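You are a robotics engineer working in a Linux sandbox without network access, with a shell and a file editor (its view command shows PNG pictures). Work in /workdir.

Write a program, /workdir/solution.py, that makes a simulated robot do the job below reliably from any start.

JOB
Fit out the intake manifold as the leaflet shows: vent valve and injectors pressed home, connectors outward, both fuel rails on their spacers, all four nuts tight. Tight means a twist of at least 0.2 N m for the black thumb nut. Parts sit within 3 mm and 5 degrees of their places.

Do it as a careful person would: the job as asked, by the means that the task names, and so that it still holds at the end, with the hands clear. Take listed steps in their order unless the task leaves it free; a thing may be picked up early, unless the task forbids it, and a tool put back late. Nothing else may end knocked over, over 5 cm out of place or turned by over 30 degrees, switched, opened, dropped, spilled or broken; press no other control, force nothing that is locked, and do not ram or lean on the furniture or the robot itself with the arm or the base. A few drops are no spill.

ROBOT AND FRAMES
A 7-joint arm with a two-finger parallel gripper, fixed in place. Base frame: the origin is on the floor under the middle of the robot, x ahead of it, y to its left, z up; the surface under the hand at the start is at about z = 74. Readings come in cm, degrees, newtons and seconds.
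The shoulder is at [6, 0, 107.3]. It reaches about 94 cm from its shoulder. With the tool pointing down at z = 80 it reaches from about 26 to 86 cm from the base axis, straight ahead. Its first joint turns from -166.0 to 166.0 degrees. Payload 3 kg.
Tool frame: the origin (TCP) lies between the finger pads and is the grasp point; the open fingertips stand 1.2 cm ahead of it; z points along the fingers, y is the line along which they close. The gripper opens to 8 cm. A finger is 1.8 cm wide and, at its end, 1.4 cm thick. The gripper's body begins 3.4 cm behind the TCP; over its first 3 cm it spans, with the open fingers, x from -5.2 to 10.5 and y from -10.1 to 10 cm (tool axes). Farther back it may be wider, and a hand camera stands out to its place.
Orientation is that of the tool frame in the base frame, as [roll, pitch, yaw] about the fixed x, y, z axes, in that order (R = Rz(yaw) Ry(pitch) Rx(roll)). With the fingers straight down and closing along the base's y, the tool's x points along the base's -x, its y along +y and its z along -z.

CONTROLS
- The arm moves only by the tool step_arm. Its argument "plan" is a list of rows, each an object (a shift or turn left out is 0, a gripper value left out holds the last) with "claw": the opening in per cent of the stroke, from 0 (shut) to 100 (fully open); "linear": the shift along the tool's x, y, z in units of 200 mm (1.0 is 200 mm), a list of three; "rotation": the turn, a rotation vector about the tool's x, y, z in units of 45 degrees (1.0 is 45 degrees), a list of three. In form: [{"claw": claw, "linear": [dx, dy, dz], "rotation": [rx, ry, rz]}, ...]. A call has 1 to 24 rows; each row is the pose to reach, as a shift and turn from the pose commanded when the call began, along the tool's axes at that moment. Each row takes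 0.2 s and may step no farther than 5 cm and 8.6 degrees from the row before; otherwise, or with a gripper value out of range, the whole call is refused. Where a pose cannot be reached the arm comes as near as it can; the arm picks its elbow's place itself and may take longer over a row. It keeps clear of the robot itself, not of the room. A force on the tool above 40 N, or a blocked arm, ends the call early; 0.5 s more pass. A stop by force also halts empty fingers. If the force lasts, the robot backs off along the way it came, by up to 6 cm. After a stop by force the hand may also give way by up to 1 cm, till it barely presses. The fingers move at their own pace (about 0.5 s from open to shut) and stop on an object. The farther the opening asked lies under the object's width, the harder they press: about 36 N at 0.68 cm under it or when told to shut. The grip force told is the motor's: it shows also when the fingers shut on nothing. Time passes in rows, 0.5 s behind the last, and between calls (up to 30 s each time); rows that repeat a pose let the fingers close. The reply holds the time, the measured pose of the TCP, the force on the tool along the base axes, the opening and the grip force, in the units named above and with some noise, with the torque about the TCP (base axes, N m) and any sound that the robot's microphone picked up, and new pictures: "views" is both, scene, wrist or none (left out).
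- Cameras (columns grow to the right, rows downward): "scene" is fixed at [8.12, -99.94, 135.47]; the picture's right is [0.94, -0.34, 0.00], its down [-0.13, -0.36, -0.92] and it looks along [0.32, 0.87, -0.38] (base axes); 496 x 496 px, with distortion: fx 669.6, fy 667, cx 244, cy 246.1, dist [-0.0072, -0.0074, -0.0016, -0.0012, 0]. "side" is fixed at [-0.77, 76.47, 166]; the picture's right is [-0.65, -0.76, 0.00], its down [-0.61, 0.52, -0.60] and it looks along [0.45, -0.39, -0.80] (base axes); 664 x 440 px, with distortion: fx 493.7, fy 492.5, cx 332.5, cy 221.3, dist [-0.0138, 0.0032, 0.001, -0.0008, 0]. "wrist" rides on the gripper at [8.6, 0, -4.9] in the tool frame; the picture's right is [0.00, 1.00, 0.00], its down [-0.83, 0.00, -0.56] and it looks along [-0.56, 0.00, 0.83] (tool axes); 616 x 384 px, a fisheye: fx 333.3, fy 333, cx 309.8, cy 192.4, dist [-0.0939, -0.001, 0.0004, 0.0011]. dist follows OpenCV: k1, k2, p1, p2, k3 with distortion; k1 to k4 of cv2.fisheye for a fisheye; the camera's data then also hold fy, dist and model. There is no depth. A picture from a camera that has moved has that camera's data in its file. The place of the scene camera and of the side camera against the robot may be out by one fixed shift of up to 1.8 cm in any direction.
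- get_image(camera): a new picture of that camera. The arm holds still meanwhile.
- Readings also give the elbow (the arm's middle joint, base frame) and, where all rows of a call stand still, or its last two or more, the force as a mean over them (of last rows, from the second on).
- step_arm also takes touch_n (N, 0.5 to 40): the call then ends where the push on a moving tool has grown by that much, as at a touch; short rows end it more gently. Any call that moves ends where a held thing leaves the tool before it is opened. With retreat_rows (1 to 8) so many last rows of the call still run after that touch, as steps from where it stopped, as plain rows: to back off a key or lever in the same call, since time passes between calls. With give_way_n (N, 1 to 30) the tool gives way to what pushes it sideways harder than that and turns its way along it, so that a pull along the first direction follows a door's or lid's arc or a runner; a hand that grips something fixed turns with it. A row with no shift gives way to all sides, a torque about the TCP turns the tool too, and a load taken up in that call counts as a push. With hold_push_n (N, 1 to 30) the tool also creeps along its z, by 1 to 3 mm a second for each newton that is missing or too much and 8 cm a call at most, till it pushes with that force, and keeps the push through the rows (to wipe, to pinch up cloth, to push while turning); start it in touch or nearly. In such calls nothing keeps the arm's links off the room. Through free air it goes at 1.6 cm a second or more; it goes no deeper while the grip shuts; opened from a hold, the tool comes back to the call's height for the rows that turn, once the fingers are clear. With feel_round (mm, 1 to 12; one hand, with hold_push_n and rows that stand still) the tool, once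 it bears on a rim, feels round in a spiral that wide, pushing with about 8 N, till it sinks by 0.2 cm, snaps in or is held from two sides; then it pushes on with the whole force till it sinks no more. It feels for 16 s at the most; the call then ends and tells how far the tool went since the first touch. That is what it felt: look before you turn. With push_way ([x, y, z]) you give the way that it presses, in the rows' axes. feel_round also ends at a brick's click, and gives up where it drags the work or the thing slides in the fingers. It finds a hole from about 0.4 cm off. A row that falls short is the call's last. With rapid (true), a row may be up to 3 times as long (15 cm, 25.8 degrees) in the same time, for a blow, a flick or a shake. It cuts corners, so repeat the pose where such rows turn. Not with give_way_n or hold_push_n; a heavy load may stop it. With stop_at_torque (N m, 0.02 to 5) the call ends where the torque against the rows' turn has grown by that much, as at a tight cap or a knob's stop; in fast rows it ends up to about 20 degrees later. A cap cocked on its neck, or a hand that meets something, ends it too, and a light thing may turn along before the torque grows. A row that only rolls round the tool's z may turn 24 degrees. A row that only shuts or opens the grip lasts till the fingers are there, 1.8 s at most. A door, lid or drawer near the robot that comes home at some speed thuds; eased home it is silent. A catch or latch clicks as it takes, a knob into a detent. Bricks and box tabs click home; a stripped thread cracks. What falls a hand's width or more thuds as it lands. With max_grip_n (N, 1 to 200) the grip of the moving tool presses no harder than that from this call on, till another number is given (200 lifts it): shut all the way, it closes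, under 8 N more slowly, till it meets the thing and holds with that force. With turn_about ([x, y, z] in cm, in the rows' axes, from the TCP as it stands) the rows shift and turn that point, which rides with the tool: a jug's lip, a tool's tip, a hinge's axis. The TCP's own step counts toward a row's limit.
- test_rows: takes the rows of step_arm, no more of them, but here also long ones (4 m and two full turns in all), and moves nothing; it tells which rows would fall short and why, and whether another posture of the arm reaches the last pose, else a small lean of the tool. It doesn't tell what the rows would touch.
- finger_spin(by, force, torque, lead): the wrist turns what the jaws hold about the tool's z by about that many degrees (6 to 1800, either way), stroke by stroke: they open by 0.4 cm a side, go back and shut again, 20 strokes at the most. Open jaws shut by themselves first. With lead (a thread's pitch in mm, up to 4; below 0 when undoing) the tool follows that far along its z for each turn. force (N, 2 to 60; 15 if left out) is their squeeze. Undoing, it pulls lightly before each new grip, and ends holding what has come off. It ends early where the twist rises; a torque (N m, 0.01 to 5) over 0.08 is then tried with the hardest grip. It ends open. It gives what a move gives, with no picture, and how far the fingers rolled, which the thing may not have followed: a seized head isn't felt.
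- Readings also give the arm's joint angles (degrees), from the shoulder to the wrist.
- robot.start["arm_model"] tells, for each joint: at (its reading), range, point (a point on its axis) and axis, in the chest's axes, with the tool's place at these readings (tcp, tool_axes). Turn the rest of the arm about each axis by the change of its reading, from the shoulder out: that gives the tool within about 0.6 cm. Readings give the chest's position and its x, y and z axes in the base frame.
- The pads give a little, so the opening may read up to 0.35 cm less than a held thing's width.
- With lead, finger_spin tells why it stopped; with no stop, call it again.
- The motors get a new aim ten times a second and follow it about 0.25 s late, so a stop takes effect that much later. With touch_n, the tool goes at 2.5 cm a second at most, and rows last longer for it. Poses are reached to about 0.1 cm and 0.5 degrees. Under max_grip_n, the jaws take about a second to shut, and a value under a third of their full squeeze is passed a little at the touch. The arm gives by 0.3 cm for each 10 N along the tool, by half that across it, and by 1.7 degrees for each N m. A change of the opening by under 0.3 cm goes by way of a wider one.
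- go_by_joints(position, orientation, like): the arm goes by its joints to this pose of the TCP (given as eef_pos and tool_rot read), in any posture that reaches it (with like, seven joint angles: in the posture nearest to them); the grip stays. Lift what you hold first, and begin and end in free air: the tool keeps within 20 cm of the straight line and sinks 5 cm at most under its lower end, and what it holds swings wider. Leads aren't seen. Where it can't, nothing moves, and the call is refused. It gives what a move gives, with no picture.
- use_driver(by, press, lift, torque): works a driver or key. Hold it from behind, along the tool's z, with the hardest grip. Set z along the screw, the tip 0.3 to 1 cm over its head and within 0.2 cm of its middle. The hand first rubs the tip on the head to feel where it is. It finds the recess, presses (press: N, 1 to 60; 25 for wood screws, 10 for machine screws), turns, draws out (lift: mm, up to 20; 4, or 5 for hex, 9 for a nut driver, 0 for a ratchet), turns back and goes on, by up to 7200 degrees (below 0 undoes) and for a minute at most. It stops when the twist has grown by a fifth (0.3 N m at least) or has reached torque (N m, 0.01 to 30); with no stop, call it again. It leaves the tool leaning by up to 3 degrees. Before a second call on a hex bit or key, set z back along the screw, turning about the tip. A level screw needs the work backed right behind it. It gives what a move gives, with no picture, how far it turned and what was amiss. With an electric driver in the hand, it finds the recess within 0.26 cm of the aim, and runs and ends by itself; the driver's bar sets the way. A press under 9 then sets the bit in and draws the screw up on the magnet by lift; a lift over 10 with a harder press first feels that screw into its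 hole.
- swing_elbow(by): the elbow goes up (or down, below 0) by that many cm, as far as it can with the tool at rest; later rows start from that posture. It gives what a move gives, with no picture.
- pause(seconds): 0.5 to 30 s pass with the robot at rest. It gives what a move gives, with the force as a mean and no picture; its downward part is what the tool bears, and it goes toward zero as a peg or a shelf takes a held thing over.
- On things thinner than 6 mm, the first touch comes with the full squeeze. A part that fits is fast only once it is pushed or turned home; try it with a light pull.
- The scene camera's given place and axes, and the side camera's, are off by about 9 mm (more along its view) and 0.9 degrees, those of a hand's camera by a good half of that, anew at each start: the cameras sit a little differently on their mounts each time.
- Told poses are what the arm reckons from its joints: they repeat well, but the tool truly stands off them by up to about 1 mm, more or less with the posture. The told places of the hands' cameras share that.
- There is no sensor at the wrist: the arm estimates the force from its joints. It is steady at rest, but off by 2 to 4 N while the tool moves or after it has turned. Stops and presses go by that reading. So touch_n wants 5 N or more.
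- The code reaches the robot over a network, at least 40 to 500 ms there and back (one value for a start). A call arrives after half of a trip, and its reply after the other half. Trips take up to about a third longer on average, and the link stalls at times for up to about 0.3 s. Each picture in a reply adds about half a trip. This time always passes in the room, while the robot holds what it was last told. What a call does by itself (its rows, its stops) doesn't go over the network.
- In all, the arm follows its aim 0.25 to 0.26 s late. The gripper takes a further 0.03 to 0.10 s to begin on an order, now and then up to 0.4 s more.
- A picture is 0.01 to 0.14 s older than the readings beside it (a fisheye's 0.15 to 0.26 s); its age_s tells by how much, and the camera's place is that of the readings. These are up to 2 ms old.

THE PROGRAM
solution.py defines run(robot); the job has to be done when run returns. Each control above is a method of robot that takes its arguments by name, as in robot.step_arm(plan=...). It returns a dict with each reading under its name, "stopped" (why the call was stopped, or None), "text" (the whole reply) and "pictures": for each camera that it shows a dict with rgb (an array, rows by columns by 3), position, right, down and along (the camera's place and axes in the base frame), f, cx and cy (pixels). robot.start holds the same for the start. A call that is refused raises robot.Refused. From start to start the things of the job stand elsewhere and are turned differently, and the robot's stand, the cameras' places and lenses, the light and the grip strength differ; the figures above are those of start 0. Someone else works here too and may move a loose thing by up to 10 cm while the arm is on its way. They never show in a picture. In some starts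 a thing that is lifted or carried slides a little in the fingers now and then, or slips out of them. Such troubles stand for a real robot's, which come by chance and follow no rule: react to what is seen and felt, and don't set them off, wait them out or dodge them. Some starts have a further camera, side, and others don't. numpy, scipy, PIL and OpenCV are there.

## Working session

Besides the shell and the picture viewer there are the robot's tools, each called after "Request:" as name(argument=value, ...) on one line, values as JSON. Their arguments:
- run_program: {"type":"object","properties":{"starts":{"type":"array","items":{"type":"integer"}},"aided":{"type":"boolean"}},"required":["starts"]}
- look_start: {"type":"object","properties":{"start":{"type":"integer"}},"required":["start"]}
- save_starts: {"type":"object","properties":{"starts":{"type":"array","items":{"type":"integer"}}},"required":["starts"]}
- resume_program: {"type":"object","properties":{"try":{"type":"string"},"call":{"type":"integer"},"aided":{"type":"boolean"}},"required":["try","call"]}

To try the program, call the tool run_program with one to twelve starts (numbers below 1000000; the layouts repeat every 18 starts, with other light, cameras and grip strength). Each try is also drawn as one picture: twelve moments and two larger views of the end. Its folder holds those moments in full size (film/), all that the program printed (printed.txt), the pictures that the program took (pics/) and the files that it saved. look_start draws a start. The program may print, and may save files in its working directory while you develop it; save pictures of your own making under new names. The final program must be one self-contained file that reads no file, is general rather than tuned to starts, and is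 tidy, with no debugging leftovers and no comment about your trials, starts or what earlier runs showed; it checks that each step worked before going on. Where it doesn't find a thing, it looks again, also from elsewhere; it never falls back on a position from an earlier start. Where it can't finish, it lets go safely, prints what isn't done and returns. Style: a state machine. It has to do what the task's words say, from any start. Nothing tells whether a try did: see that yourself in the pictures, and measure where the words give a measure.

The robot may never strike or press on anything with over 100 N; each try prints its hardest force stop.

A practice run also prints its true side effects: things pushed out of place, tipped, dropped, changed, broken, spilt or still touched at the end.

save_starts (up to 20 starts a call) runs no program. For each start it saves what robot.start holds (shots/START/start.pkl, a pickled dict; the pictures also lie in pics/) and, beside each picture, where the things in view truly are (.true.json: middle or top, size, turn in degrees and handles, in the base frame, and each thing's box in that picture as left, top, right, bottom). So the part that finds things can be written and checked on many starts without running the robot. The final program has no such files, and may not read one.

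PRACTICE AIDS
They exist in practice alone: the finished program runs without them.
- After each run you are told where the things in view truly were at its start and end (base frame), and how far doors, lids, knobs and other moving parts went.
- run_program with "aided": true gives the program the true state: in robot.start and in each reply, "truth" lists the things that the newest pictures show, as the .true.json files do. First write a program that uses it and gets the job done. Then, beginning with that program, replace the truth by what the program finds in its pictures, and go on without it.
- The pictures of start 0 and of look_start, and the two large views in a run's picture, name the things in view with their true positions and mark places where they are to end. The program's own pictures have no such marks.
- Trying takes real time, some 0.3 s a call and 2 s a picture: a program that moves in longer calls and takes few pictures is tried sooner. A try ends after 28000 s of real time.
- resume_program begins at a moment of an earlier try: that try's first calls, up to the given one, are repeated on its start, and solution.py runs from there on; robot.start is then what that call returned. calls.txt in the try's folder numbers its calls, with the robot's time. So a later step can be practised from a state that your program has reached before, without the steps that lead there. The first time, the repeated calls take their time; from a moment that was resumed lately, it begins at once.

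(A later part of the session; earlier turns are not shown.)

```bash
cd /workdir && sed -n 1,260p src/g_plan.py
```

```text
# --------------------------------------------------------------------------- planning

Grasp = collections.namedtuple("Grasp", "cost pose width opening direct")
Placing = collections.namedtuple("Placing", "cost seat pose")

GRIP_HEIGHT = {INJECTOR: 3.95, VALVE: 2.7, SPACER: 2.4, NUT: 1.85, RAIL: 1.6}
SLACK = 0.45  # how far each finger opens to let go
STEEP = 42    # a part that slants more than this is righted by its top end
CARRY = 8.0   # the added cost of a grasp that serves only to move a part to a better place
ELBOW_OUT = np.array([-45, -22, 65, -5, 60, 20, -35])  # from a tightly folded posture, to the side where the forearm has room
PROBE = [(0, 0, 4, 0.1, 0.1, 4)]  # an upright needle, for telling how far things stand from a place


def slant(hold):
    """By how much a held part is turned, between the pads, from hanging along the fingers."""
    return np.degrees(np.arctan2(-hold.axis[0], -hold.axis[2]))


def pivoted(hold, degrees):
    """The held part after it has turned between the pads to this slant."""
    return hold.turned(turn(EY, degrees - slant(hold)), hold(hold.local(0.2 * UP) * UP))


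def top_first(shape, hold):
    """A spacer has no top of its own: the end nearer the hand serves."""
    return hold @ Pose(SPACER.height * UP, UPENDED) if shape is SPACER and hold.axis[2] > 0 else hold


def squared(shape, hold):
    """A held part once its faces, its ends or its flanks lie flat on the pads."""
    k = abs(hold.R[1]).argmax()
    across = hold.R[:, k] * np.sign(hold.R[1, k]) if shape is RAIL or k == 2 else EY - hold.axis * hold.axis[1]
    return hold.turned(swing(across, EY), np.zeros(3))


def aligned(shape, hold, target, tool):
    """The tool pose that brings a held part to target; for a round part the one turned least from tool."""
    if shape.round:
        held = tool @ hold
        target = Pose(target.p, swing(held.axis, target.axis) @ held.R)
    return target @ hold.inverse()


def is_shoved(thing, grasp):
    """A rail is lifted only by its middle; from elsewhere it is rolled or dragged."""
    return thing.shape is RAIL and abs(thing.pose.local(grasp.pose.p)[0]) > 3.4


def trailing(head, tail, step, count):
    """The motions of a long thing whose head is drawn on, step by step, while its tail trails."""
    motions = [Pose()]
    for _ in range(count):
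        at, behind = motions[-1]([head, tail])
        motions.append(motions[-1].turned(turn(UP, heading(at + step - behind) - heading(at - behind)), at).shifted(step))
    return motions


class Planner:
    """Chooses poses and paths that the arm reaches and that keep clear of what is known."""

    def __init__(self, world, arm):
        self.world, self.arm, self.chain = world, arm, arm.chain
        self.failed = []  # tool poses at which something did not work

    def room(self, poses, boxes, skipped=(), leeway=0):
        gaps = clearance(poses, boxes, self.world.others(*skipped)) + leeway
        return np.minimum(gaps, lowest(poses, boxes) - self.world.bench)

    def laden_room(self, poses, gap, thing, hold):
        """Room for the hand together with what it may hold."""
        gaps = self.room(poses, hand_boxes(gap), [thing])
        return np.minimum(gaps, self.room([o @ hold for o in poses], thing.shape.boxes, [thing])) if hold else gaps

    def arm_room(self, q):
        """The gap between the wrist with the forearm and the things, in these postures."""
        _, _, points, axes = self.chain.forward(q)
        poses = [Pose(p, np.c_[np.cross(y, z), y, z]) for p, y, z in zip(points[:, 5], axes[:, 5], -axes[:, 4])]
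        return self.room(poses, np.array([[0, 3.8, 0, 3, 9, 4.8], [0, 3.8, 13, 4.8, 9, 16]]))

    def effort(self, poses, lift=0):
        """The cost of being at these poses, and so far above: strain, the turn to get there, and failures there."""
        q, strain = self.chain.inverse(poses)
        if lift:
            strain = np.maximum(strain, self.chain.inverse([o.shifted(lift * UP) for o in poses])[1])
        cost = np.where(self.arm_room(q) > 0.5, 2 * strain + abs(q[:, 6] - self.arm.joints[6]) / 900, np.inf)
        p, R = stack(poses)
        for pose in self.failed:
            alike = 1.8 * (np.einsum("nij,ij->n", R, pose.R) > 2.85) + 1.5 * (abs(R[:, :, 1] @ pose.R[:, 1]) > 0.95)
            cost += alike * (norm(p - pose.p) < 2)
        return cost

    def tightness(self, poses, gap, skipped, lifts=(0.6, 2.0, 4.0, 7.0)):
        """The cost of narrow room for the hand at these poses and above them; infinite where there is none."""
        boxes = hand_boxes(gap)
        above = np.min([self.room([o.shifted(lift * UP) for o in poses], boxes, skipped) for lift in lifts], 0)
        return np.where(np.minimum(self.room(poses, boxes, skipped), above) > 0.1, 4 * ramp(above, 0.85, 0) ** 2, np.inf)

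    def tracks(self, sweep):
        """Ways with the ends and turns of a sweep: itself, and lanes over, before and behind the manifold."""
        yield sweep
        a, b = self.world.frame.local([sweep[0].p, sweep[-1].p])
        for lane in (0, -3, 3, -16, 16, 18, a[1], b[1]):
            corners = self.world.frame([a, *((np.clip(u, -26, 26), lane, z) for u, _, z in (a, b)), b])
            gone = np.r_[0, np.cumsum(norm(np.diff(corners, axis=0)) + 1e-6)]
            places = np.transpose([np.interp(np.linspace(0, gone[-1], len(sweep)), gone, along) for along in corners.T])
            yield [Pose(p, o.R) for p, o in zip(places, sweep)]

    def raised(self, track, floors, clear):
        """A path over the track, as little above the floors as is clear, with a rise and a descent at its ends."""
        heights, blocked = np.array(floors), np.arange(len(track))
        while len(blocked):
            poses = [track[k].shifted((heights[k] + more - track[k].p[2]) * UP) for k in blocked for more in (0, 3)]
            blocked = blocked[~clear(poses).reshape(-1, 2).all(1)]
            heights[blocked] += 0.8
        gone = np.cumsum([0] + [d + a / 8 for d, a in (a.apart(b) for a, b in zip(track, track[1:]))])
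        heights = np.max(heights - 0.9 * np.maximum(0, abs(gone - gone[:, None]) - 1.5), 1)
        across = [o.shifted((z - o.p[2]) * UP) for o, z in zip(track, heights)]
        up, down = ([track[k].toward(across[k], share) for share in np.arange(10) / 10] for k in (0, -1))
        return up + across + down[::-1]

    def hazard(self, path, shape, hold):
        """How likely a part that fell from this path would be lost, off the bench or down between the runners."""
        held = [o @ hold for o in path]
        middles = np.array([o(shape.middle) for o in held])
        u, v, _ = abs(self.world.frame.local(middles)).T
        over_plenum = (u < 20) & (v < 5)
        bounce = 1 + 0.35 * np.maximum(0, lowest(held, shape.boxes) - self.world.bench - LEDGE[2] * over_plenum)
        to_runners = np.where(over_plenum, 5 - v, 4 * np.hypot(np.maximum(0, u - 18), np.maximum(0, v - 12)))
        to_runners *= ramp(norm(level(middles - self.world.frame(VENT))), 0, 4.5)  # the valve would turn it aside
        to_edge = np.array([self.world.margin(p) for p in middles])
        spans = [max(d, a / 3) for d, a in (a.apart(b) for a, b in zip(path, path[1:]))]
        return spans @ (0.02 + 0.5 * np.exp(-to_runners / bounce) + np.exp(-np.maximum(0, to_edge) / bounce))[1:]

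    def route(self, goal, gap, thing=None, hold=None):
        """A clear path to goal. A part is carried low, and where a fall would do least harm."""
        room = functools.partial(self.laden_room, gap=gap, thing=thing, hold=hold)
        boxes, margin, (sweep, postures) = hand_boxes(gap), 1.2 if hold else 1.8, self.arm.sweep(goal)
        if not sweep:
            raise Setback("out of reach")
        gaps = room(sweep)
        if np.all(np.array(goal.apart(sweep[0])) < (5, 45)) and gaps.min() > max(0.3, min(margin, *gaps[[0, -1]] - 0.1)):
            return sweep
        heights = stack(sweep)[0][:, 2]
        under = np.minimum(lowest(sweep, boxes), lowest([o @ hold for o in sweep], thing.shape.boxes) if hold else np.inf)
        floors = heights - under + self.world.bench + (2.5 if hold else 5)
        kept = [0, -1] if hold else slice(None)
        floors[kept] = np.maximum(floors, heights)[kept]
        options = []
        for track in self.tracks(sweep):
            path = self.raised(track, floors, lambda poses: room(poses) > margin)
            q, strain = self.chain.inverse(path[10:-10:2], postures[::2])
            cost = np.sum(20 * np.isinf(strain) + 100 * (self.arm_room(q) < 0.3) + (q[:, 5] < 8))  # a straight wrist may flip
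            options.append((cost + (self.hazard(path, thing.shape, hold) if hold else 0), path))
            if options[-1][0] == 0:
                break
        return min(options, key=first)[1]

    def leap(self, goal, thing, hold):
        """A pose, with its posture, to go to by the joints where rows to goal would leave the arm twisted; or None."""
        arm, usual = self.arm, self.chain.inverse([goal])[0][0]
        flipped, folded = abs(arm.joints[4]) > 90 and abs(arm.joints[4] - usual[4]) > 90, usual[3] > self.chain.high[3]
        adrift = arm.joints[2] < 20 if folded else abs(arm.joints[2]) > 25 or abs(arm.joints[6] - usual[6]) > 90
        urgent = flipped or self.would_lock(goal)
        if not urgent and (thing or not adrift):
            return None
        highs = [goal.shifted(max(0, arm.aim.p[2] - goal.p[2]) * UP)]
        highs += [o.shifted(more * UP) for o in highs * int(urgent or folded) + [arm.aim] * int(urgent) for more in (6, 15)]
        ends, strains = self.chain.inverse(highs)
        if folded:
            ends = self.chain.inverse(highs, ends + ELBOW_OUT)[0]
        for high, end in itertools.compress(zip(highs, ends), strains < (3 if urgent or folded else 1)):
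            postures = np.linspace(arm.joints, end, 40)
            p, R = self.chain.forward(postures)[:2]
            gaps = self.laden_room(list(map(Pose, p, R)), arm.gap, thing, hold)
            if (gaps.min() > (gaps[0] - 0.1 if urgent else 1.9) and self.arm_room(postures).min() > 1.9
                    and norm(p - np.linspace(p[0], p[-1], 40)).max() < 17 and p[:, 2].min() > min(p[[0, -1], 2]) - 4):
                return high, end
        return None

    def would_lock(self, goal):
        """Whether the shoulder has swung so far round that it would meet its stop as the arm stretches to goal."""
        return abs(self.arm.joints[2]) > 85 and self.chain.inverse([goal])[0][0, 1] > 20

    def hub(self):
        """The nearest pose with the upper arm upright, where the shoulder can swing back."""
        arm = self.arm
        bearing = heading(arm.aim.p - self.chain.shoulder)
        p, R = self.chain.forward([bearing, 8, 0, 120, 0, 60, np.clip(arm.joints[6], -120, 30)])[:2]
        return Pose(p[0], R[0])

    def viewpoint(self, target, distance, turned=0, lean=8, skipped=()):
        """A pose for a picture of target, as near as can be to the given turn from facing outward and lean."""
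        options = [(abs(more) / 30 + extra / 25 + back / 8,
                    viewpoint(target, distance + back, heading(target - self.chain.shoulder) + turned + more, lean + extra))
                   for more in (0, -30, 30, -60, 60, -120, 120, 180) for extra in (0, 10, 20, 30, 40) for back in (0, 6, 14)]
        costs, poses = zip(*options)
        costs = costs + self.effort(poses) + 100 * (self.room(poses, hand_boxes(8)) < 1.9)
        costs += [6 * self.world.hidden((o @ CAMERA).p, target + 0.7 * sphere(6), skipped).mean() for o in poses]
        if costs.min() > 99:
            raise Setback("no place to look from")
        return poses[costs.argmin()]

    def way_out(self, gap, thing, hold):
        """The direction in which the hand, with what it holds, gets clear most easily."""
        now = self.arm.aim

        def room(way):
            path = [now.shifted(way * far) for far in (0.7, 1.5, 2.5, 4)]
            return np.minimum(0.6, self.laden_room(path, gap, thing, hold)).sum() + way[2]

        return max([UP, -now.axis, *unit(UP + 0.6 * circle(8))], key=room)

    def closings(self, thing, direct):
        """Directions in which the fingers may close on a thing, each with a cost."""
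        R, axis = thing.pose.R, thing.pose.axis
        if thing.shape is RAIL:  # across its faces, or along it on an ear
            ways = [(0, R @ turn(EX, face + roll) @ EY) for roll in range(-20, 21, 5) for face in ((0,) if direct else (0, 90))]
            ways += [(abs(yaw) / 15 + abs(roll) / 20, turn(np.cross(UP, R[:, 0]), roll) @ turn(UP, yaw) @ R[:, 0])
                     for yaw in (0, -15, 15) for roll in (0, -12, 12) if not direct]
        elif not direct:
            yaws = np.r_[heading(self.world.frame.R[:, 0]) + np.arange(0, 180, 15), heading(axis), heading(axis) + 90]
            ways = [(2 * abs(np.sin(2 * np.radians(angle(way, axis)))), way) for way in (turn(UP, yaw) @ EX for yaw in yaws)]
        elif thing.shape is INJECTOR:
            ways = [((off / 13) ** 2, R @ turn(UP, off) @ EY) for off in (-15, -10, -5, 0, 5, 10, 15)]
            ways += [(0.6 + (off / 25) ** 2, R @ turn(UP, off) @ EX) for off in (-20, -10, 0, 10, 20)]
        else:
            start = unit(np.cross(axis, UP if abs(axis[2]) < 0.98 else self.world.frame.R[:, 0]))
            ways = [(0, turn(axis, degrees) @ start) for degrees in range(0, 180, 15)]
        return [(cost + 3.5 * abs(way[2]), side * way) for cost, way in ways for side in (-1, 1) if abs(way[2]) < 0.55]

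    def grip_places(self, thing, R, direct):
        """Where on a thing the tool may stand, each with a cost."""
        shape, height = thing.shape, GRIP_HEIGHT[thing.shape]
        if shape is RAIL:
            if abs(R[:, 1] @ thing.pose.R[:, 0]) > 0.7:
                spots = [(out, ear + [0, -out, 0.4]) for ear in EARS for out in (0.1, 0.45)]
            else:
                spots = [(x * x / 3, shape.core + x * EX) for x in np.arange(-2.8, 3, 0.7)]
                spots += [(0, shape.core + side * x * EX) for x in np.arange(4, 20, 1.4) for side in (-1, 1) if not direct]
            return [(cost + rise, thing.pose(spot) + (0.4 + rise) * UP) for cost, spot in spots for rise in (0, 0.4, 0.8)]
        heights = [height]
        if shape is SPACER:
            heights = [shape.core[2] + (height - shape.core[2]) * round(thing.pose.axis[2])]
        if not direct:
            heights = [shape.core[2]] + [z for z in np.arange(0.6, shape.height, 0.9) if abs(thing.pose.axis @ R[:, 1]) < 0.8]
        rises = (0, 0.2, 0.4, 0.6, 0.85) + (1.1, 1.35) * int(shape is SPACER and abs(thing.pose.axis[2]) > 0.9)
        spots = [z * UP for z in heights] + [height * UP + out * EY for out in (2.15, 2.7) if shape is INJECTOR and not direct]
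        return [(1.5 * rise ** 2 + 3 * abs(x) + (not direct) * norm(spot - height * UP) / 3, thing.pose(spot) + rise * UP + x * R[:, 0])
                for spot in spots for rise in rises for x in ((0,) if direct and not shape.round else (0, -0.45, 0.45))]

    def grasp_options(self, thing, direct):
        """Costs and poses, cheapest first."""
        options = []
        for (cost, way), pitch in itertools.product(self.closings(thing, direct), range(-40, 51 if direct else 71, 10)):
            z = turn(way, pitch) @ unit(way * way[2] - UP)
            R = np.c_[np.cross(way, z), way, z]
            for more, place in self.grip_places(thing, R, direct):
                askew = direct and slant(top_first(thing.shape, Pose(place, R).inverse() @ thing.pose))
                more += (askew / 120) ** 4 if thing.shape is INJECTOR else abs(askew) / 40
                options.append((cost + more + (pitch / 45) ** 2 + CARRY * (not direct), Pose(place, R)))
```

```bash
cd /workdir && sed -n 260,490p src/g_plan.py
```

```text
                options.append((cost + more + (pitch / 45) ** 2 + CARRY * (not direct), Pose(place, R)))
        floors = lowest([pose for _, pose in options], hand_boxes(2))
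        return sorted(itertools.compress(options, floors > self.world.bench + 0.1), key=first)

    def grasp(self, thing, seats, limit=np.inf, leeway=0):
        """The best grasp of a thing, if any. A direct one lets it be fitted at one of the seats, another only moved."""
        cloud = thing.pose(np.r_[thing.shape.points, thing.shape.skin[:, :3]])
        best, verdicts = Grasp(limit, None, 0, 0, False), {}
        for direct in (True, False) if seats else (False,):
            options = self.grasp_options(thing, direct) if direct or best.cost > CARRY else []
            while options and options[0][0] < best.cost - 0.15 * (best.cost % CARRY if best.pose else 0):
                batch, options = [self.enclose(cloud, *option, direct) for option in options[:150]], options[150:]
                for grasp in self.feasible(thing, [grasp for grasp in batch if grasp], best.cost, leeway):
                    if grasp.cost < best.cost:
                        dragged = is_shoved(thing, grasp) and abs(grasp.pose.R[:, 1] @ thing.pose.R[:, 0]) < 0.7
                        key = direct, dragged or grasp.pose.R.round(2).tobytes(), round(thing.pose.local(grasp.pose.p)[0] / 6)
                        if key not in verdicts:
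                            verdicts[key] = self.outlook(thing, grasp, seats)
                        best = min(best, grasp._replace(cost=grasp.cost + verdicts[key], direct=direct and verdicts[key] < CARRY), key=first)
        return best if best.pose else None

    @staticmethod
    def enclose(cloud, cost, pose, direct):
        """The grasp with the fingers evenly about what lies between them."""
        x, y, z = pose.local(cloud[norm(cloud - pose.p) < 8]).T
        padded, sure = (y[(abs(x) < 0.9 - rim) & (abs(z - 0.2) < 1 - rim)] for rim in (0, 0.3))
        passed = y[(abs(x) < 1.1) & (z < 1.3)]
        if len(padded) and np.ptp(padded) > 1.1 and not np.any((abs(x) < 2.2) & (z < -3.2)):
            middle = (padded.min() + padded.max()) / 2
            cost += 2 * (not direct) * ramp(np.ptp(passed) - np.ptp(np.r_[middle, sure]), 0.2, 0.9)  # held by the pads' rims only
            if abs(passed - middle).max() < 3.75:
                return Grasp(cost, pose.shifted(middle * pose.R[:, 1]), np.ptp(padded), 2 * abs(passed - middle).max(), direct)
        return None

    def feasible(self, thing, grasps, limit, leeway):
        """Those of the grasps that are in reach and have room, with their openings; cheapest first."""
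        room = functools.partial(self.room, skipped=[thing], leeway=leeway)
        sized, found = collections.defaultdict(list), []
        gaps = room([g.pose for g in grasps], hand_boxes(0)[6:]) if grasps else []
        for (grasp, gap), (slack, cost) in itertools.product(zip(grasps, gaps), ((0.7, 0), (0.45, 0.4), (0.22, 1.2))):
            if gap > 0.1 and grasp.cost + cost < limit:
                sized[min(8.0, round(5 * grasp.opening + 10 * slack) / 5)].append(grasp._replace(cost=grasp.cost + cost))
        for opening, group in sized.items():
            boxes = hand_boxes(opening)
            group = list(itertools.compress(group, room([g.pose for g in group], boxes[:6]) > 0.1))
            if group:
                poses = [g.pose for g in group]
                way_in = np.min([room([o.shifted(-back * o.axis) for o in poses], boxes) for back in (1.5, 3.5, 7)]
                                + [clearance(poses, boxes[7:], [thing]) - 0.1], 0)
                costs = np.minimum(self.tightness(poses, opening, [thing]), 2.5 + 4 * ramp(way_in, 0.85, 0) ** 2)
                costs[way_in < 0.1] = np.inf
                found += [g._replace(cost=g.cost + cost, opening=opening) for g, cost in zip(group, costs) if g.cost + cost < limit]
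        efforts = np.maximum(*(self.effort([g.pose.shifted(-back * g.pose.axis) for g in found]) for back in (0, 7))) if found else []
        return sorted((g._replace(cost=g.cost + effort) for g, effort in zip(found, efforts) if np.isfinite(effort)), key=first)

    def outlook(self, thing, grasp, seats):
        """What it would cost to fit a thing, or else to set it down, after this grasp."""
        hold = top_first(thing.shape, grasp.pose.inverse() @ thing.pose)
        if is_shoved(thing, grasp):
            return 0.5 * self.shoving(thing, grasp.pose)[0]
        if thing.shape is RAIL:
            return 0.5 * self.placing(thing, squared(RAIL, hold), seats).cost if grasp.direct else 3
        cost = 0.5 * self.righting(thing, hold, seats)[0] if grasp.direct else np.inf
        if cost >= CARRY:
            cost = CARRY * grasp.direct + 0.5 * self.lowered(thing.shape, hold, grasp.pose, grasp.width)[0]
        before, after = clearance([thing.pose, grasp.pose @ squared(thing.shape, hold)], thing.shape.boxes, self.world.others(thing), 0.0)
        return cost + 3 * ramp(before - after, 0.2, 0.6)  # the fingers would swing it into a neighbour

    def righting(self, thing, hold, seats):
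        """The cost of fitting a held part, and the slant to which it has to be turned next, if any."""
        options, now = [(self.placing(thing, hold, seats).cost, None)], slant(hold)
        cocked = thing.shape is INJECTOR and 0.5 < abs(hold.R[1, 1]) < 0.972  # it would roll off its connector's edge
        propped = thing.shape is INJECTOR and hold.R[2, 1] > 0.45             # its connector would catch on the ledge
        if thing.shape in (INJECTOR, VALVE, SPACER) and options[0][0] > 1.2:
            if STEEP <= abs(now) < 118 and not propped:
                aim = np.sign(now) * (18 if thing.shape is INJECTOR else 28)
                options.append((self.righting(thing, pivoted(hold, aim), seats)[0] + 1, aim))
            for aim in (0, -12, 12, -28, 28, -37, 37) if abs(now) < STEEP and not cocked else ():
                strokes = np.ceil(abs(aim - now) / 35)
                if abs(aim - now) > 7 and min(options, key=first)[0] > strokes + 2 * (abs(aim) > 12):
                    options.append((self.placing(thing, pivoted(hold, aim), seats).cost + strokes, now + (aim - now) / strokes))
        return min(options, key=first)

    def placing(self, thing, hold, seats):
        """The best seat and tool pose for a held part."""
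        yaws = range(0, 360, 15 if thing.shape.round else 360)
        options = [(seat, self.world.frame @ seat.pose @ Pose(R=turn(UP, yaw)) @ hold.inverse()) for seat in seats for yaw in yaws]
        poses, tilt = [pose for _, pose in options], angle(hold.axis, -UP)
        if tilt > 62:
            return Placing(np.inf, None, None)
        x, y, z = hold(thing.shape.points).T
        gap = np.ptp(np.r_[0, y[(abs(x) < 1) & (z < 1.3)]]) + 2 * SLACK
        stud = [self.world.manifold] * (thing.shape in (SPACER, NUT))
        cramped = np.array([seat.cramped for seat, _ in options])  # such seats go first, while there is a choice
        costs = self.effort(poses, seats[0].depth + 2.4) + self.tightness(poses, gap, [thing] + stud)
        costs += (tilt / 35) ** 2 + 1.6 * (cramped.max() - cramped)
        if stud:
            ways = norm(stack(poses)[0] - thing.middle) / 25
            costs += np.where(clearance(poses, hand_boxes(gap), stud) > 0.1, ways - ways.min(), np.inf)
        return Placing(costs.min(), *options[costs.argmin()])

    def straddling(self, grips, skipped):
        """The best opening and pose, from openings with their poses that are given in order of preference."""
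        options = []
        for rank, (gap, poses) in enumerate(grips):
            options += zip(3 * rank + self.effort(poses, 2.5) + self.tightness(poses, gap, skipped), itertools.repeat(gap), poses)
        cost, gap, pose = min(options, key=first)
        if not np.isfinite(cost):
            raise Setback("no room above a fitted part")
        return gap, pose

    def stroke(self, thing, hold, degrees):
        """A path along which the plenum's blind end turns a lightly held part to this slant."""
        before, side = slant(hold), np.sign(slant(hold) - degrees)
        holds = [pivoted(hold, now) for now in np.linspace(before, degrees, 8)]
        if abs(before) < STEEP:  # sideways, with its foot against the wall
            R, path = turn(EY, 8 - side * degrees) @ hand_down(90 - 90 * side), []
            for turned in holds:
                points, foot = turned(thing.shape.points) @ R.T, R @ turned.p
                edge = min(foot[2] + 1.1, -1.5)
                path.append(Pose(LEDGE - [points[points[:, 2] < edge, 0].min(initial=0), foot[1], edge], R))
            start = path[0].shifted(1.2 * EX)
        else:  # downward, with its top end on the edge
            R = hand_down(90 + 90 * side)
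            points = hold(thing.shape.points) @ R.T
            touch = -points[points[:, 0] < -1, 2].min(initial=0)
            path = [Pose(LEDGE + [1.3, -(R @ hold(thing.shape.core))[1], z], R) for z in np.linspace(touch, -2.3, 8)]
            start = path[0].shifted(1.2 * UP)
        options = []
        for aside in (0, -1.8, 1.8, -3.6, 3.6):
            poses = [self.world.frame @ o.shifted(aside * EY) for o in [start] + path]
            gap = min(self.room(poses, hand_boxes(self.arm.gap), [thing, self.world.casting]).min(),
                      self.room([o @ h for o, h in zip(poses[1:], holds)], thing.shape.boxes, [thing, self.world.casting]).min())
            if gap > 0.1 and np.isfinite(self.chain.inverse(poses)[1]).all():
                options.append((min(gap, 1) - abs(aside) / 20, poses))
        if not options:
            raise Setback(f"no way to right the {thing.shape.name}")
        return max(options, key=first)[1]

    def lowered(self, shape, hold, now, gap):
        """The tool pose, pitched from now, that best stands the held part on the bench, with its cost."""
        options, boxes = [], hand_boxes(gap + 1.5)
        now = now.turned(swing(now.R[:, 1], level(now.R[:, 1])), now.p)
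        for pitch in range(-100, 101, 10) if shape is not RAIL else range(-50, 51, 2):
            tool = now.turned(turn(now.R[:, 1], pitch), now.p)
            held = tool @ hold
            foot, hand = held(shape.points)[:, 2].min(), lowest([tool], boxes)[0] - 0.25
            askew = min(angle(held.R[2], rest[2]) for rest in shape.rests) * (1 + 4 * (shape is RAIL))
            askew += angle(held.axis, UP) * shape.round * (1 + (shape is NUT))
            options.append((3 * max(0, foot - hand) + askew / 30 + (angle(tool.axis, -UP) / 50) ** 4,
                            tool.shifted((self.world.bench - min(foot, hand)) * UP)))
        return min(options, key=first)

    def free_place(self, thing, hold):
        """A tool pose that sets the held part down in an open place within easy reach."""
        world, low = self.world, self.lowered(thing.shape, hold, self.arm.aim, self.arm.gap)[1]
        spots = [world.frame([u, v, 0]) for u in range(-56, 57, 2) for v in range(-24, 31, 2)]
        spots = [Pose(p) for p in spots if world.margin(p) > 5 and 33 < norm(level(p - self.chain.shoulder)) < 74]
        others = world.others(thing)
        merit = clearance(spots, PROBE, others, 7.0) + clearance(spots, PROBE, [world.casting] + world.loose(LEAFLET), 14.0) / 2
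        merit += [min(15, world.margin(o.p)) / 2.5 - norm(o.p - low.p) / 25 for o in spots]
        merit -= [3 * any(norm(level(o.p - failed.p)) < 12 for failed in self.failed[-4:]) for o in spots]
        foot = level(low(hold(thing.shape.middle))) + world.bench * UP
        options = [(abs(yaw) / 200 - merit[k], low.turned(turn(UP, yaw), foot).shifted(spots[k].p - foot))
                   for k in np.argsort(-merit)[:150:3] for yaw in range(-180, 180, 30)]
        costs, poses = zip(*options)
        costs = costs + self.effort(poses) + self.tightness([o.shifted(0.3 * UP) for o in poses], self.arm.gap + 1.5, [thing])
        costs += 100 * (clearance([o @ hold for o in poses], thing.shape.boxes, others) < 0.8)
        if thing.shape is RAIL:
            overhang = [max(0, 2 - min(map(world.margin, o(hold(RAIL.blocks[-2:, :3]))))) for o in poses]
            costs += 2 * (self.awkwardness(thing, [o @ hold for o in poses]) + overhang)
        if costs.min() > 50:
            raise Setback("no free place")
        return poses[costs.argmin()]

    def awkwardness(self, rail, places):
        """Roughly what it would cost, in each of these places, to take a rail by its middle or to roll it upright."""
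        rolled = places[0].axis[2] < 0.7
        if rolled:
            grips = [Pose(level(ear) + (self.world.bench + 3) * UP, hand_down(heading(o.R[:, 0]) - 90) @ turn(EY, pitch))
                     for o in places for ear in o(EARS) for pitch in (-20, 20, 60)]
        else:
            grips = [Pose(o(RAIL.core) + 0.9 * UP, hand_down(heading(o.R[:, 0]) + yaw) @ turn(EX, roll))
                     for o in places for yaw in (0, 180) for roll in (0, -12, 12)]
        reach = norm(level(stack(grips)[0] - self.chain.shoulder))
        gaps = clearance(grips, hand_boxes(4), self.world.others(rail), 3.0)
        costs = np.minimum(6, self.effort(grips)) + (3 - gaps) / 2 + 4 * ramp(gaps, 1, 0) + np.maximum(0, abs(reach - 55) - 20) / 3
        return costs.reshape(len(places), -1, 3 if rolled else 1).max(2).min(1)

    def shoving(self, rail, tool):
        """The cost and the tool's path for rolling a rail upright by an ear, or for dragging it into easy reach."""
        def passable(motions):
            poses = [(motion @ tool).shifted(0.3 * UP) for motion in motions]
            return poses[:leading(np.isfinite(self.effort(poses)) & (self.room(poses, hand_boxes(2.6), [rail]) > 0.1))]

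        pose, others, options = rail.pose, self.world.others(rail), [(np.inf, [])]
        rolled, x = pose.axis[2] < 0.7, pose.local(tool.p)[0]
        if rolled and abs(tool.R[:, 1] @ pose.R[:, 0]) > 0.7:
            edge = pose([0, RAIL.blocks[0, 4], RAIL.height * (pose.axis[2] < -0.7)])
            path = passable([Pose().turned(turn(pose.R[:, 0], degrees), edge) for degrees in range(0, 81, 5)])
            return 17 - len(path) if len(path) > 12 else np.inf, path
        tail = pose(-170 / np.copysign(abs(x) + 0.5, x) * EX)  # the point that stays still under a sideways push
        least = clearance([pose], RAIL.boxes, others, 0.5)[0] - 0.15, min(8, self.world.margin(pose.p) - 0.5)
        for way in circle(8) @ turn(UP, -heading(pose.R[:, 0])):
            motions = trailing(tool.p, tail, 1.3 * way, 20)
            places = [motion @ pose for motion in motions]
            gaps = np.c_[clearance(places, RAIL.boxes, others), [self.world.margin(o.p) for o in places]]
            path = passable(motions[:leading(np.all(gaps > least, 1))])
            costs = self.awkwardness(rail, places[:len(path) + 1]) + 8 * rolled
            options += [(costs[k] + k / 12, path[:k + 1]) for k in range(2, len(path))]
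        return min(options, key=first)

    def hemmed_in(self, thing, seats):
        """Whether a part would be hard to take once these seats are filled."""
        fitted = [Thing(seat.shape, self.world.frame @ seat.pose) for seat in seats]
        if clearance([Pose(thing.middle)], PROBE, fitted, 12.0)[0] > 11:
            return False
        now = self.grasp(thing, [])
        self.world.things += fitted
        later = now and self.grasp(thing, [], now.cost + 3)
        self.world.things = self.world.others(*fitted)
        return not later
```

```bash
cd /workdir && cat fv.py && cat ls.py && grep -n "spacer" runs/037_start187/printed.txt | head -60
```

```text
from dv import *
# fv.py run filter(kind:name) [from:to] size cols : overlays of logged fits
SH={s.name:s for s in (INJECTOR,VALVE,SPACER,NUT,RAIL,RACK,BOARD,BLOCK,LEAFLET,PEGS)}
def pk(f):
    f=open(f,'rb'); L=[]
    while True:
        try: L.append(pickle.load(f))
        except Exception: return L
def state(run,n):
    D=pk(f'runs/{run}/states.pkl'); d=([D[0]]+[x for x in D if x['n']<=n])[-1]
    w=World(Pose(*d['frame'])); w.mat=d['mat']; steps=leaflet_steps(); seats=sum(steps,[])
    for s,x in zip(seats,d['done']): s.done=x
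    for nm,p,k in d['things']:
        w.things.append(Thing(SH[nm],Pose(*p))); w.things[-1].seat=None if k is None else seats[k]
    si=Sight.__new__(Sight); si.world=w; si.gain=d['gain']
    return w,si,Pose(*d['mount']),steps
class R0: pass
def planner(run,n):
    w,si,m,steps=state(run,n); L=pk(f'runs/{run}/log.pkl'); r=R0(); r.start=L[0]; arm=Arm(r); arm.mount=m
    arm.read([o for o in L if o['n']<=n and 'wrist_force' in o][-1]); arm.aim=arm.pose
    return w,si,arm,Planner(w,arm),steps
def desc(w,o):
    R=w.frame.R.T@o.R
    return '%s h%d p%d r%d'%(w.frame.local(o.p).round(1),heading(np.cross(R[:,1],UP)),np.degrees(np.arcsin(R[2,0])),np.degrees(np.arcsin(R[2,1])))
if __name__=='__main__':
    run=sys.argv[1]; kind,name=sys.argv[2].split(':'); a,b=map(int,sys.argv[3].split(':')); V=views(run); ims=[]
    for n,k,nm,p,R in pk(f'runs/{run}/fits.pkl'):
        if k.startswith(kind) and name in nm and a<=n<=b:
            w,si,m,_=state(run,n); pose=Pose(p,R); sk=[t for t in w.things if t.shape.name==nm]
            for v in [v for v in V if v.n<=n][-(2 if k.startswith('check') else 1):]:
                v.remount(m); ims.append(label(overlay(si,SH[nm],pose,v,sk,int(sys.argv[4])),'%d %s'%(n,k)))
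    save(mont(ims,int(sys.argv[5])))
import sys,re
# ls.py run [from:to call] [v]: compact log ; default only anomalies
run=sys.argv[1]; a,b=map(int,sys.argv[2].split(':')) if len(sys.argv)>2 else (0,9999); mode=sys.argv[3] if len(sys.argv)>3 else 's'
n=0; out=''
def sq(l): return re.sub(r'\[ ','[',re.sub(r' +\]',']',re.sub(r' +',' ',l)))
for l in open(f'runs/{run}/log.txt'):
    l=l.rstrip(); m=re.match(r'  #(\d+)',l)
    if m: n=int(m[1])
    if not a<=n<=b: continue
    if m:
        if mode=='v': out+='\n '+sq(re.sub(r" t=\S+|'|,|\{'stops so far[^}]*\}|, 'stops so far[^}]*|stopped in ",'',l)).replace('the force on the tool changed by as much as was','TOUCH')[:170]
        continue
    l=sq(l)
    if mode in 'vn': out+='\n'+l; continue
    w=l.split()
    if not w: continue
    if w[0]=='==':
        if w[1]=='PICK': out+='\n%d %s'%(n,w[-2][:3])
        elif w[1] not in('CHOOSE','RIGHT','FIT','CHECK','RECOVER'): out+=' '+w[1]
    elif w[0]=='confirm': out+=' %s%s%s'%(w[2],'/1' if w[1]=='1' else '',re.search(r'at (\[.*?\] t\d+)',l)[1])
    elif w[0]=='grasp': out+=' %s %s%s'%(w[1],w[-2],w[-1] if w[-1]!='r0' else '')
    elif w[0]=='hold': out+=' H%s/%.0f'%(w[1][1:],float(re.search(r'slant (\S+)',l)[1]))
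    elif w[0]=='placing': out+=' >%s'%w[1]
    elif w[0]=='line': pass
    elif w[0]=='felt': out+=' felt'
    elif w[0]=='home': out+=' '+l.replace('home True ','')
    elif w[0]=='check': out+=' '+l.split(' at ')[0].replace('check 0','C')+(' '+w[-1] if 'TRUE' in l else '')
    else: out+=' | '+l
print(out.replace('-0.','-.').replace(' 0.',' .').replace('[0.','[.'))
1:Not done: 1 x spacer, 2 x fuel rail, 4 x nut
```

```bash
cd /workdir && cat src/e_vision.py && sed -n 1,203p src/c_shapes.py | grep -n -i -A6 "^SPACER"
```

```text
# ----------------------------------------------------------------------------- vision

FREE = (0.6, 0.6, 0.6, 20, 20, 20)       # how far a pose may be off: cm along, degrees about x, y, z
RESTING = (0.6, 0.6, 0.03, 0.5, 0.5, 20)
FLAT = (2, 2, 0.01, 0.01, 0.01, 5)


class Sight:
    """Fits shapes to pictures, by the colours within their outlines and the edges along them."""

    def __init__(self, world, view):
        self.world = world
        grey = np.median(self.spread(view, range(-17, 18, 2), (-3.9, -1.2, 1.2, 3.9), LEDGE[2]), 0)
        mat = np.median(self.spread(view, range(-25, 26), (-17, -15.5, 17, 19), 0), 0)
        self.gain = (90 * grey[1] / mat[1] / grey).astype(np.float32)

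    def spread(self, view, xs, ys, z):
        points = self.world.frame([(x, y, z) for x in xs for y in ys])
        return view.sample(view.project(points[self.world.shows(view, points)]))

    def materials(self, view, points):
        return evidence(view.sample(view.project(points), smooth=True) * self.gain)

    def nearest(self, views, point, count):
        """The pictures that show this point best."""
        showing = [view for view in views if self.world.shows(view, point + 0.7 * circle(4)).sum() > 1]
        return sorted(showing or views, key=lambda view: norm(view.pose.p - point))[:count]

    def edges(self, shape, pose, view, reach, skipped):
        """Outline points in sight, each with its normal in the picture, the way to its edge, and a weight."""
        eye = pose.local(view.pose.p)
        points, along = shape.outline(eye)
        keep = self.world.shows(view, pose(points), skipped)
        points, along = points[keep], along[keep]
        aside = 0.02 * unit(np.cross(along, points - eye))
        (near, before), (far, behind) = (shape.cast(eye, unit(points + side * aside - eye)) for side in (-1, 1))
        creases = norm(eye - shape.middle) < 13 and shape is not MANIFOLD  # from close by, shading shows them too
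        keep = ((before != behind) | creases) & (abs(np.minimum(near, far) - norm(points - eye)) < 0.3)
        points, aside, before, behind = pose(points[keep]), aside[keep] @ pose.R.T, before[keep], behind[keep]
        if not len(points):
            return points, np.zeros((0, 2)), np.zeros(0), np.zeros(0)
        pixels = view.project(points)
        normals = unit(view.project(points + 0.01 * along[keep] @ pose.R.T) - pixels) @ [[0, 1], [-1, 0]]
        normals *= np.sign(np.sum(normals * (view.project(points + aside) - pixels), 1))[:, None]
        span = np.maximum(2.0, reach * view.focal[0] / norm(points - view.pose.p))
        offsets = np.arange(-int(2 * span.max()) - 5, int(2 * span.max()) + 6) / 2
        lines = pixels[:, None] + offsets[:, None] * normals[:, None]
        beside = (normals @ [[0, 1], [-1, 0]])[:, None]
        rgb = cv2.GaussianBlur((view.sample(lines + 0.6 * beside) + view.sample(lines - 0.6 * beside)) / 2 * self.gain, (5, 1), 1)
        looks, row = evidence(rgb), np.arange(len(points))
        lean = looks[row, :, before] - looks[row, :, behind]
        step = np.clip(lean[:, 1:-9] - lean[:, 9:-1], 0.4 * creases * (reach < 0.35), 0.6) / 0.6
        slope = norm(rgb[:, 5:-3] - rgb[:, 3:-5])
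        left, mid, right, offsets = slope[:, :-2], slope[:, 1:-1], slope[:, 2:], offsets[5:-5]
        merit = step * mid / (mid + 4) * ((mid >= left) & (mid > right))
        k = np.argmax(merit * np.maximum(0, 1 - 0.6 * (offsets / span[:, None]) ** 2), 1)
        left, mid, right = left[row, k], mid[row, k], right[row, k]
        fine = np.clip((left - right) / (left - 2 * mid + right - 1e-6), -1, 1) / 4
        return points, normals, offsets[k] + fine, merit[row, k]

    def equations(self, shape, pose, view, reach, skipped):
        """How each edge's miss (pixels) shrinks with a shift of its point; the misses; the weights."""
        points, normals, miss, weight = self.edges(shape, pose, view, reach, skipped)
        moved = view.project(points[:, None] + 0.01 * np.eye(3)) - view.project(points)[:, None]
        return points, np.sum(moved * normals[:, None], 2) / 0.01, miss, weight

    @staticmethod
    def solve(J, miss, weight, gone, give):
        """A step that explains the misses, heedless of stray edges, with gone so far and give in all."""
        step, stiff = np.zeros(J.shape[1]), 3 / np.square(give)
        wide = max(1.0, np.sqrt(np.sum(weight * miss ** 2) / (weight.sum() + 1e-9)))
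        for scale in np.geomspace(1.5 * wide, 0.6 * wide ** 0.7, 6):
            w = weight / (1 + ((miss - J @ step) / scale) ** 2)
            step = np.linalg.solve(J.T @ (J * w[:, None]) + np.diag(stiff), J.T @ (w * miss) - stiff * gone)
        return step

    def fit(self, shape, pose, views, give, skipped=(), axes=np.eye(3), reaches=(0.5, 0.3, 0.15, 0.1)):
        """The pose nearby at which the shape's outline lies on the pictures' edges."""
        gone = np.zeros(6)
        for reach in reaches:
            found = [self.equations(shape, pose, view, reach, skipped) for view in views]
            points, pull, miss, weight = (np.concatenate(column) for column in zip(*found))
            middle = pose(shape.middle)
            J = np.c_[pull @ axes, np.radians(np.cross(points - middle, pull)) @ axes]
            step = self.solve(J, miss, weight, gone, give)
            gone += step
            pose = pose.turned(turn(axes @ step[3:], norm(step[3:])), middle).shifted(axes @ step[:3])
        return pose

    def calibrate(self, views, mount):
        """Fits the manifold's frame and the camera's mount together. Returns the mount."""
        world, gone = self.world, np.zeros(12)
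        give = (2, 2, 2, 0.01, 0.01, 5, 1, 1, 1, 1, 1, 1)
        for reach in (0.5, 0.3, 0.2, 0.1, 0.1):
            rows = []
            for view in views:
                points, pull, miss, weight = self.equations(MANIFOLD, world.frame, view, reach, [world.manifold])
                rows.append((np.c_[pull, np.radians(np.cross(points - world.frame.p, pull)), -pull @ view.pose.R,
                                   -np.radians(np.cross(points - view.pose.p, pull)) @ view.pose.R], miss, weight))
            step = self.solve(*(np.concatenate(column) for column in zip(*rows)), gone, give)
            gone += step
            world.manifold.pose = world.casting.pose = Pose(world.frame.p + step[:3], turn(UP, step[5]) @ world.frame.R)
            mount = mount @ Pose(step[6:9], turn(step[9:], norm(step[9:])))
            for view in views:
                view.remount(mount)
        return mount

    def match(self, shape, pose, views, skipped=()):
        """How well the pictures bear out a pose, from 0 to 1."""
        total, shown = 0.0, 0.12
        for view in views:
            eye = pose.local(view.pose.p)
            skin = shape.skin[np.sum(unit(eye - shape.skin[:, :3]) * shape.skin[:, 3:6], 1) > 0.3, :3]
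            seen = self.world.shows(view, pose(skin), skipped)
            if seen.sum() > 3:
                material = shape.cast(eye, unit(skin[seen] - eye))[1]
                inside = self.materials(view, pose(skin[seen]))[np.arange(seen.sum()), material].mean()
                _, _, miss, weight = self.edges(shape, pose, view, 0.15, skipped)
                slack = max(1.4, 0.08 * view.focal[0] / norm(eye - shape.middle))
                along = np.sum(np.minimum(1, 2 * weight) / (1 + (miss / slack) ** 4)) / (len(miss) + 1)
                along *= 0.6 + 0.4 * self.bore_seen(pose, view) if shape is NUT else 1
                total, shown = total + seen.mean() * np.sqrt(inside * along), shown + seen.mean()
        return total / shown

    @staticmethod
    def bore_seen(pose, view):
        """How plainly a nut's bore shows where this pose has it. Its outline alone is much the same however it lies."""
        facing = pose.axis @ unit(view.pose.p - pose(NUT.middle))
        face = NUT.height * (facing > 0) * UP
        bore, ring = (view.sample(view.project(pose(face + radius * circle(8))), smooth=True).mean(1) for radius in (0.15, 0.6))
        return ramp(abs(bore - np.median(ring)).max() / (np.median(ring) + 5), 0.1, 0.3) if abs(facing) > 0.25 else 0.6

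    def choose(self, shape, groups, views, give, count, skipped=(), axes=np.eye(3)):
        """Fits the likeliest pose of so many of the groups. Returns the best one's score and pose."""
        poses = sum(groups, [])
        glance = Glance(shape, np.mean([pose(shape.middle) for pose in poses], 0), views, self.gain)
        scores = iter(glance.scores(poses, 0))
        leads = best_of([max([(next(scores), pose) for pose in group], key=first) for group in groups], 3 * count)
        leads = best_of([glance.nudge(pose, give, axes) for _, pose in leads], count)
        poses = [self.fit(shape, pose, views, give, skipped, axes) for _, pose in leads]
        return max(((self.match(shape, o, views, skipped) - 0.06 * (shape.round and o.axis[2] < 0.9), o) for o in poses), key=first)


class Glance:
    """Rough matches, by colour alone, for many poses about one place."""

    def __init__(self, shape, place, views, gain):
        self.shape, self.patches = shape, []
        for view in views:
            pixels = view.project(place + sphere(30) * min(shape.height / 2 + 2.5, 0.9 * norm(place - view.pose.p)))
            low, high = np.maximum(0, [pixels.min(0), pixels.max(0)]).astype(int)
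            scale = view.focal[0] / norm(place - view.pose.p)
            stride, slack = int(scale / 14) + 1, 0.3 * scale
            looks = evidence(view.smooth[low[1]:high[1]:stride, low[0]:high[0]:stride] * gain)
            if looks.size:
                wide = cv2.dilate(looks, np.ones((2 * int(slack / stride) + 1,) * 2))
                self.patches.append((view, low, stride, (cv2.GaussianBlur(wide, (0, 0), 0.5 * slack / stride), (looks + wide) / 2, looks)))

    def scores(self, poses, sharpness):
        p, R = stack(poses)
        skin, ways, telling = self.shape.aspects
        points = p[:, None] + skin[:, :3] @ np.swapaxes(R, 1, 2)
        total, weight = np.zeros(len(p)), 0.1
        for view, low, stride, levels in self.patches:
            pixels, looks = view.project(points), levels[sharpness]
            x, y = np.moveaxis(np.clip(np.round((pixels - low) / stride).astype(int), 0, np.array(looks.shape[1::-1]) - 1), -1, 0)
            eyes = np.einsum("ni,nij->nj", view.pose.p - p, R) - self.shape.middle
            facing = telling[(eyes @ ways.T).argmax(1)] * view.holds(pixels)
            total, weight = total + np.sum(facing * looks[y, x, skin[:, 6].astype(int)], 1), weight + facing.sum(1)
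        return total / weight

    def nudge(self, pose, give, axes):
        """Improves a pose's score by trying others about it. Returns both."""
        for sharpness, share in enumerate((0.7, 0.45, 0.25)):
            steps = np.random.default_rng(sharpness).normal(size=(50, 6)) * give * share
            turns = Rotation.from_rotvec(steps[:, 3:] @ axes.T, degrees=True).as_matrix()
            middle = pose(self.shape.middle)
            poses = [pose] + [pose.turned(R, middle).shifted(axes @ step[:3]) for R, step in zip(turns, steps)]
            score, pose = max(zip(self.scores(poses, sharpness), poses), key=first)
        return score, pose


177:SPACER = Shape(
178-    "spacer",
179-    turned=[(0, 0, [(0, 0), (0.74, 0, BLUE), (0.8, 0.06, BLUE), (0.8, 2.94, BLUE), (0.74, 3, BLUE), (0, 3, BLUE)])],
180-    rods=[((0, 0, 1.5), 1.5, 0.8)], key=BLUE, rests=[LYING], grain=0.18)
181-NUT = Shape(
182-    "nut",
183-    turned=[(0, 0, [(0, 0), (0.8, 0, BLACK), (0.8, 0.6, BLACK), (1.28, 0.65, BLACK), (1.28, 1.6, BLACK),
```

```bash
cd /workdir && grep -n "== PICK spacer" runs/037_start187/log.txt | head; python3 ls.py 037_start187 | tail -12 | cut -c1-600
```

```text
496:== PICK spacer t=896
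524:== PICK spacer t=936
552:== PICK spacer t=972
569:== PICK spacer t=999
598:== PICK spacer t=1040
155 inj .69[-27.7 -18.6 .9] t89 c2.3 p0 H.82/-24 >c1.2 H.81/-23 [-.01 .03 -.06] snap C.74 [-.01 -.1 -.07] [-1.1 -.1 -.2] y133.0/-45
186 inj .72[-43.2 -11. .9] t90 c2.4 p0 H.78/-20 >c1.2 H.80/-20 [.03 .03 -.03] snap C.73 [.03 -.05 -.09] [-.1 .2 .] y-45.0/135
212 inj .72[44.1 10.1 .9] t90 c2.7 p0 H.84/21 H.80/-16 >c0.6 H.82/-15 felt [.16 -.09 -.31] snap C.73 [-.01 -.05 -.12] [-.1 .6 -.1] y-45.0/135
242 inj .68[-22.2 7.3 1.5] t58 c12.7 p19r-16 MOVE_ASIDE SEARCH
255 inj .68[-44.2 -7.9 .9] t90 c1.9 p0 H.72/-26 >c0.6 H.84/-25 [.02 .08 -.16] snap C.71 [.01 -.07 -.15] [-.3 .5 -.7] y-45.0/134
283 inj .77[-39.4 1.5 .9] t90 c8.5 p0 MOVE_ASIDE SEARCH
297 inj .71[-44.1 -6. .9] t89 c2.3 p0 H.84/23 H.84/12 >c0.3 H.85/12 [-.07 .1 -.15] snap C.76 [-.05 .05 -.11] [.1 -.1 1.2] y137.0/-44
334 spa .82[28.2 6.5 2.2] t0 c0.0 p0 >c0.0 H.94/-0 [.06 .07 .2] C.86 [-.01 -.06 -.14] [-2.2 -1. .1] y133.0/-45
349 spa .87[.1 22.1 1.4] t0 c0.0 p0 >c0.0 H.94/0 [-.04 .01 .13] C.85 [-.04 .02 -.24] [-.8 -.6 -.] y-151.0/-45
364 spa .88[30.9 30.2 1.4] t0 c1.2 p-19 | SETBACK the fingers did not get hold of the spacer SEARCH
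374 spa .88[42.3 -14.3 1.4] t0 c0.0 p0 >c0.0 H.95/-0 [-.03 .02 .18] C.86 [-.01 .05 -.14] [1.1 .6 .] y-96.0/135
390 spa .88[39.8 33.7 1.5] t0 c8.1 p49 H.64/-36 >c1.1 H.71/-36 felt [.53 -.97 .01] C.03 [. . .] [. . .] SEARCH SURVEY C.03 [. . .] [. . .] SURVEY C.03 [. . .] [. . .] SURVEY LEAVE
```

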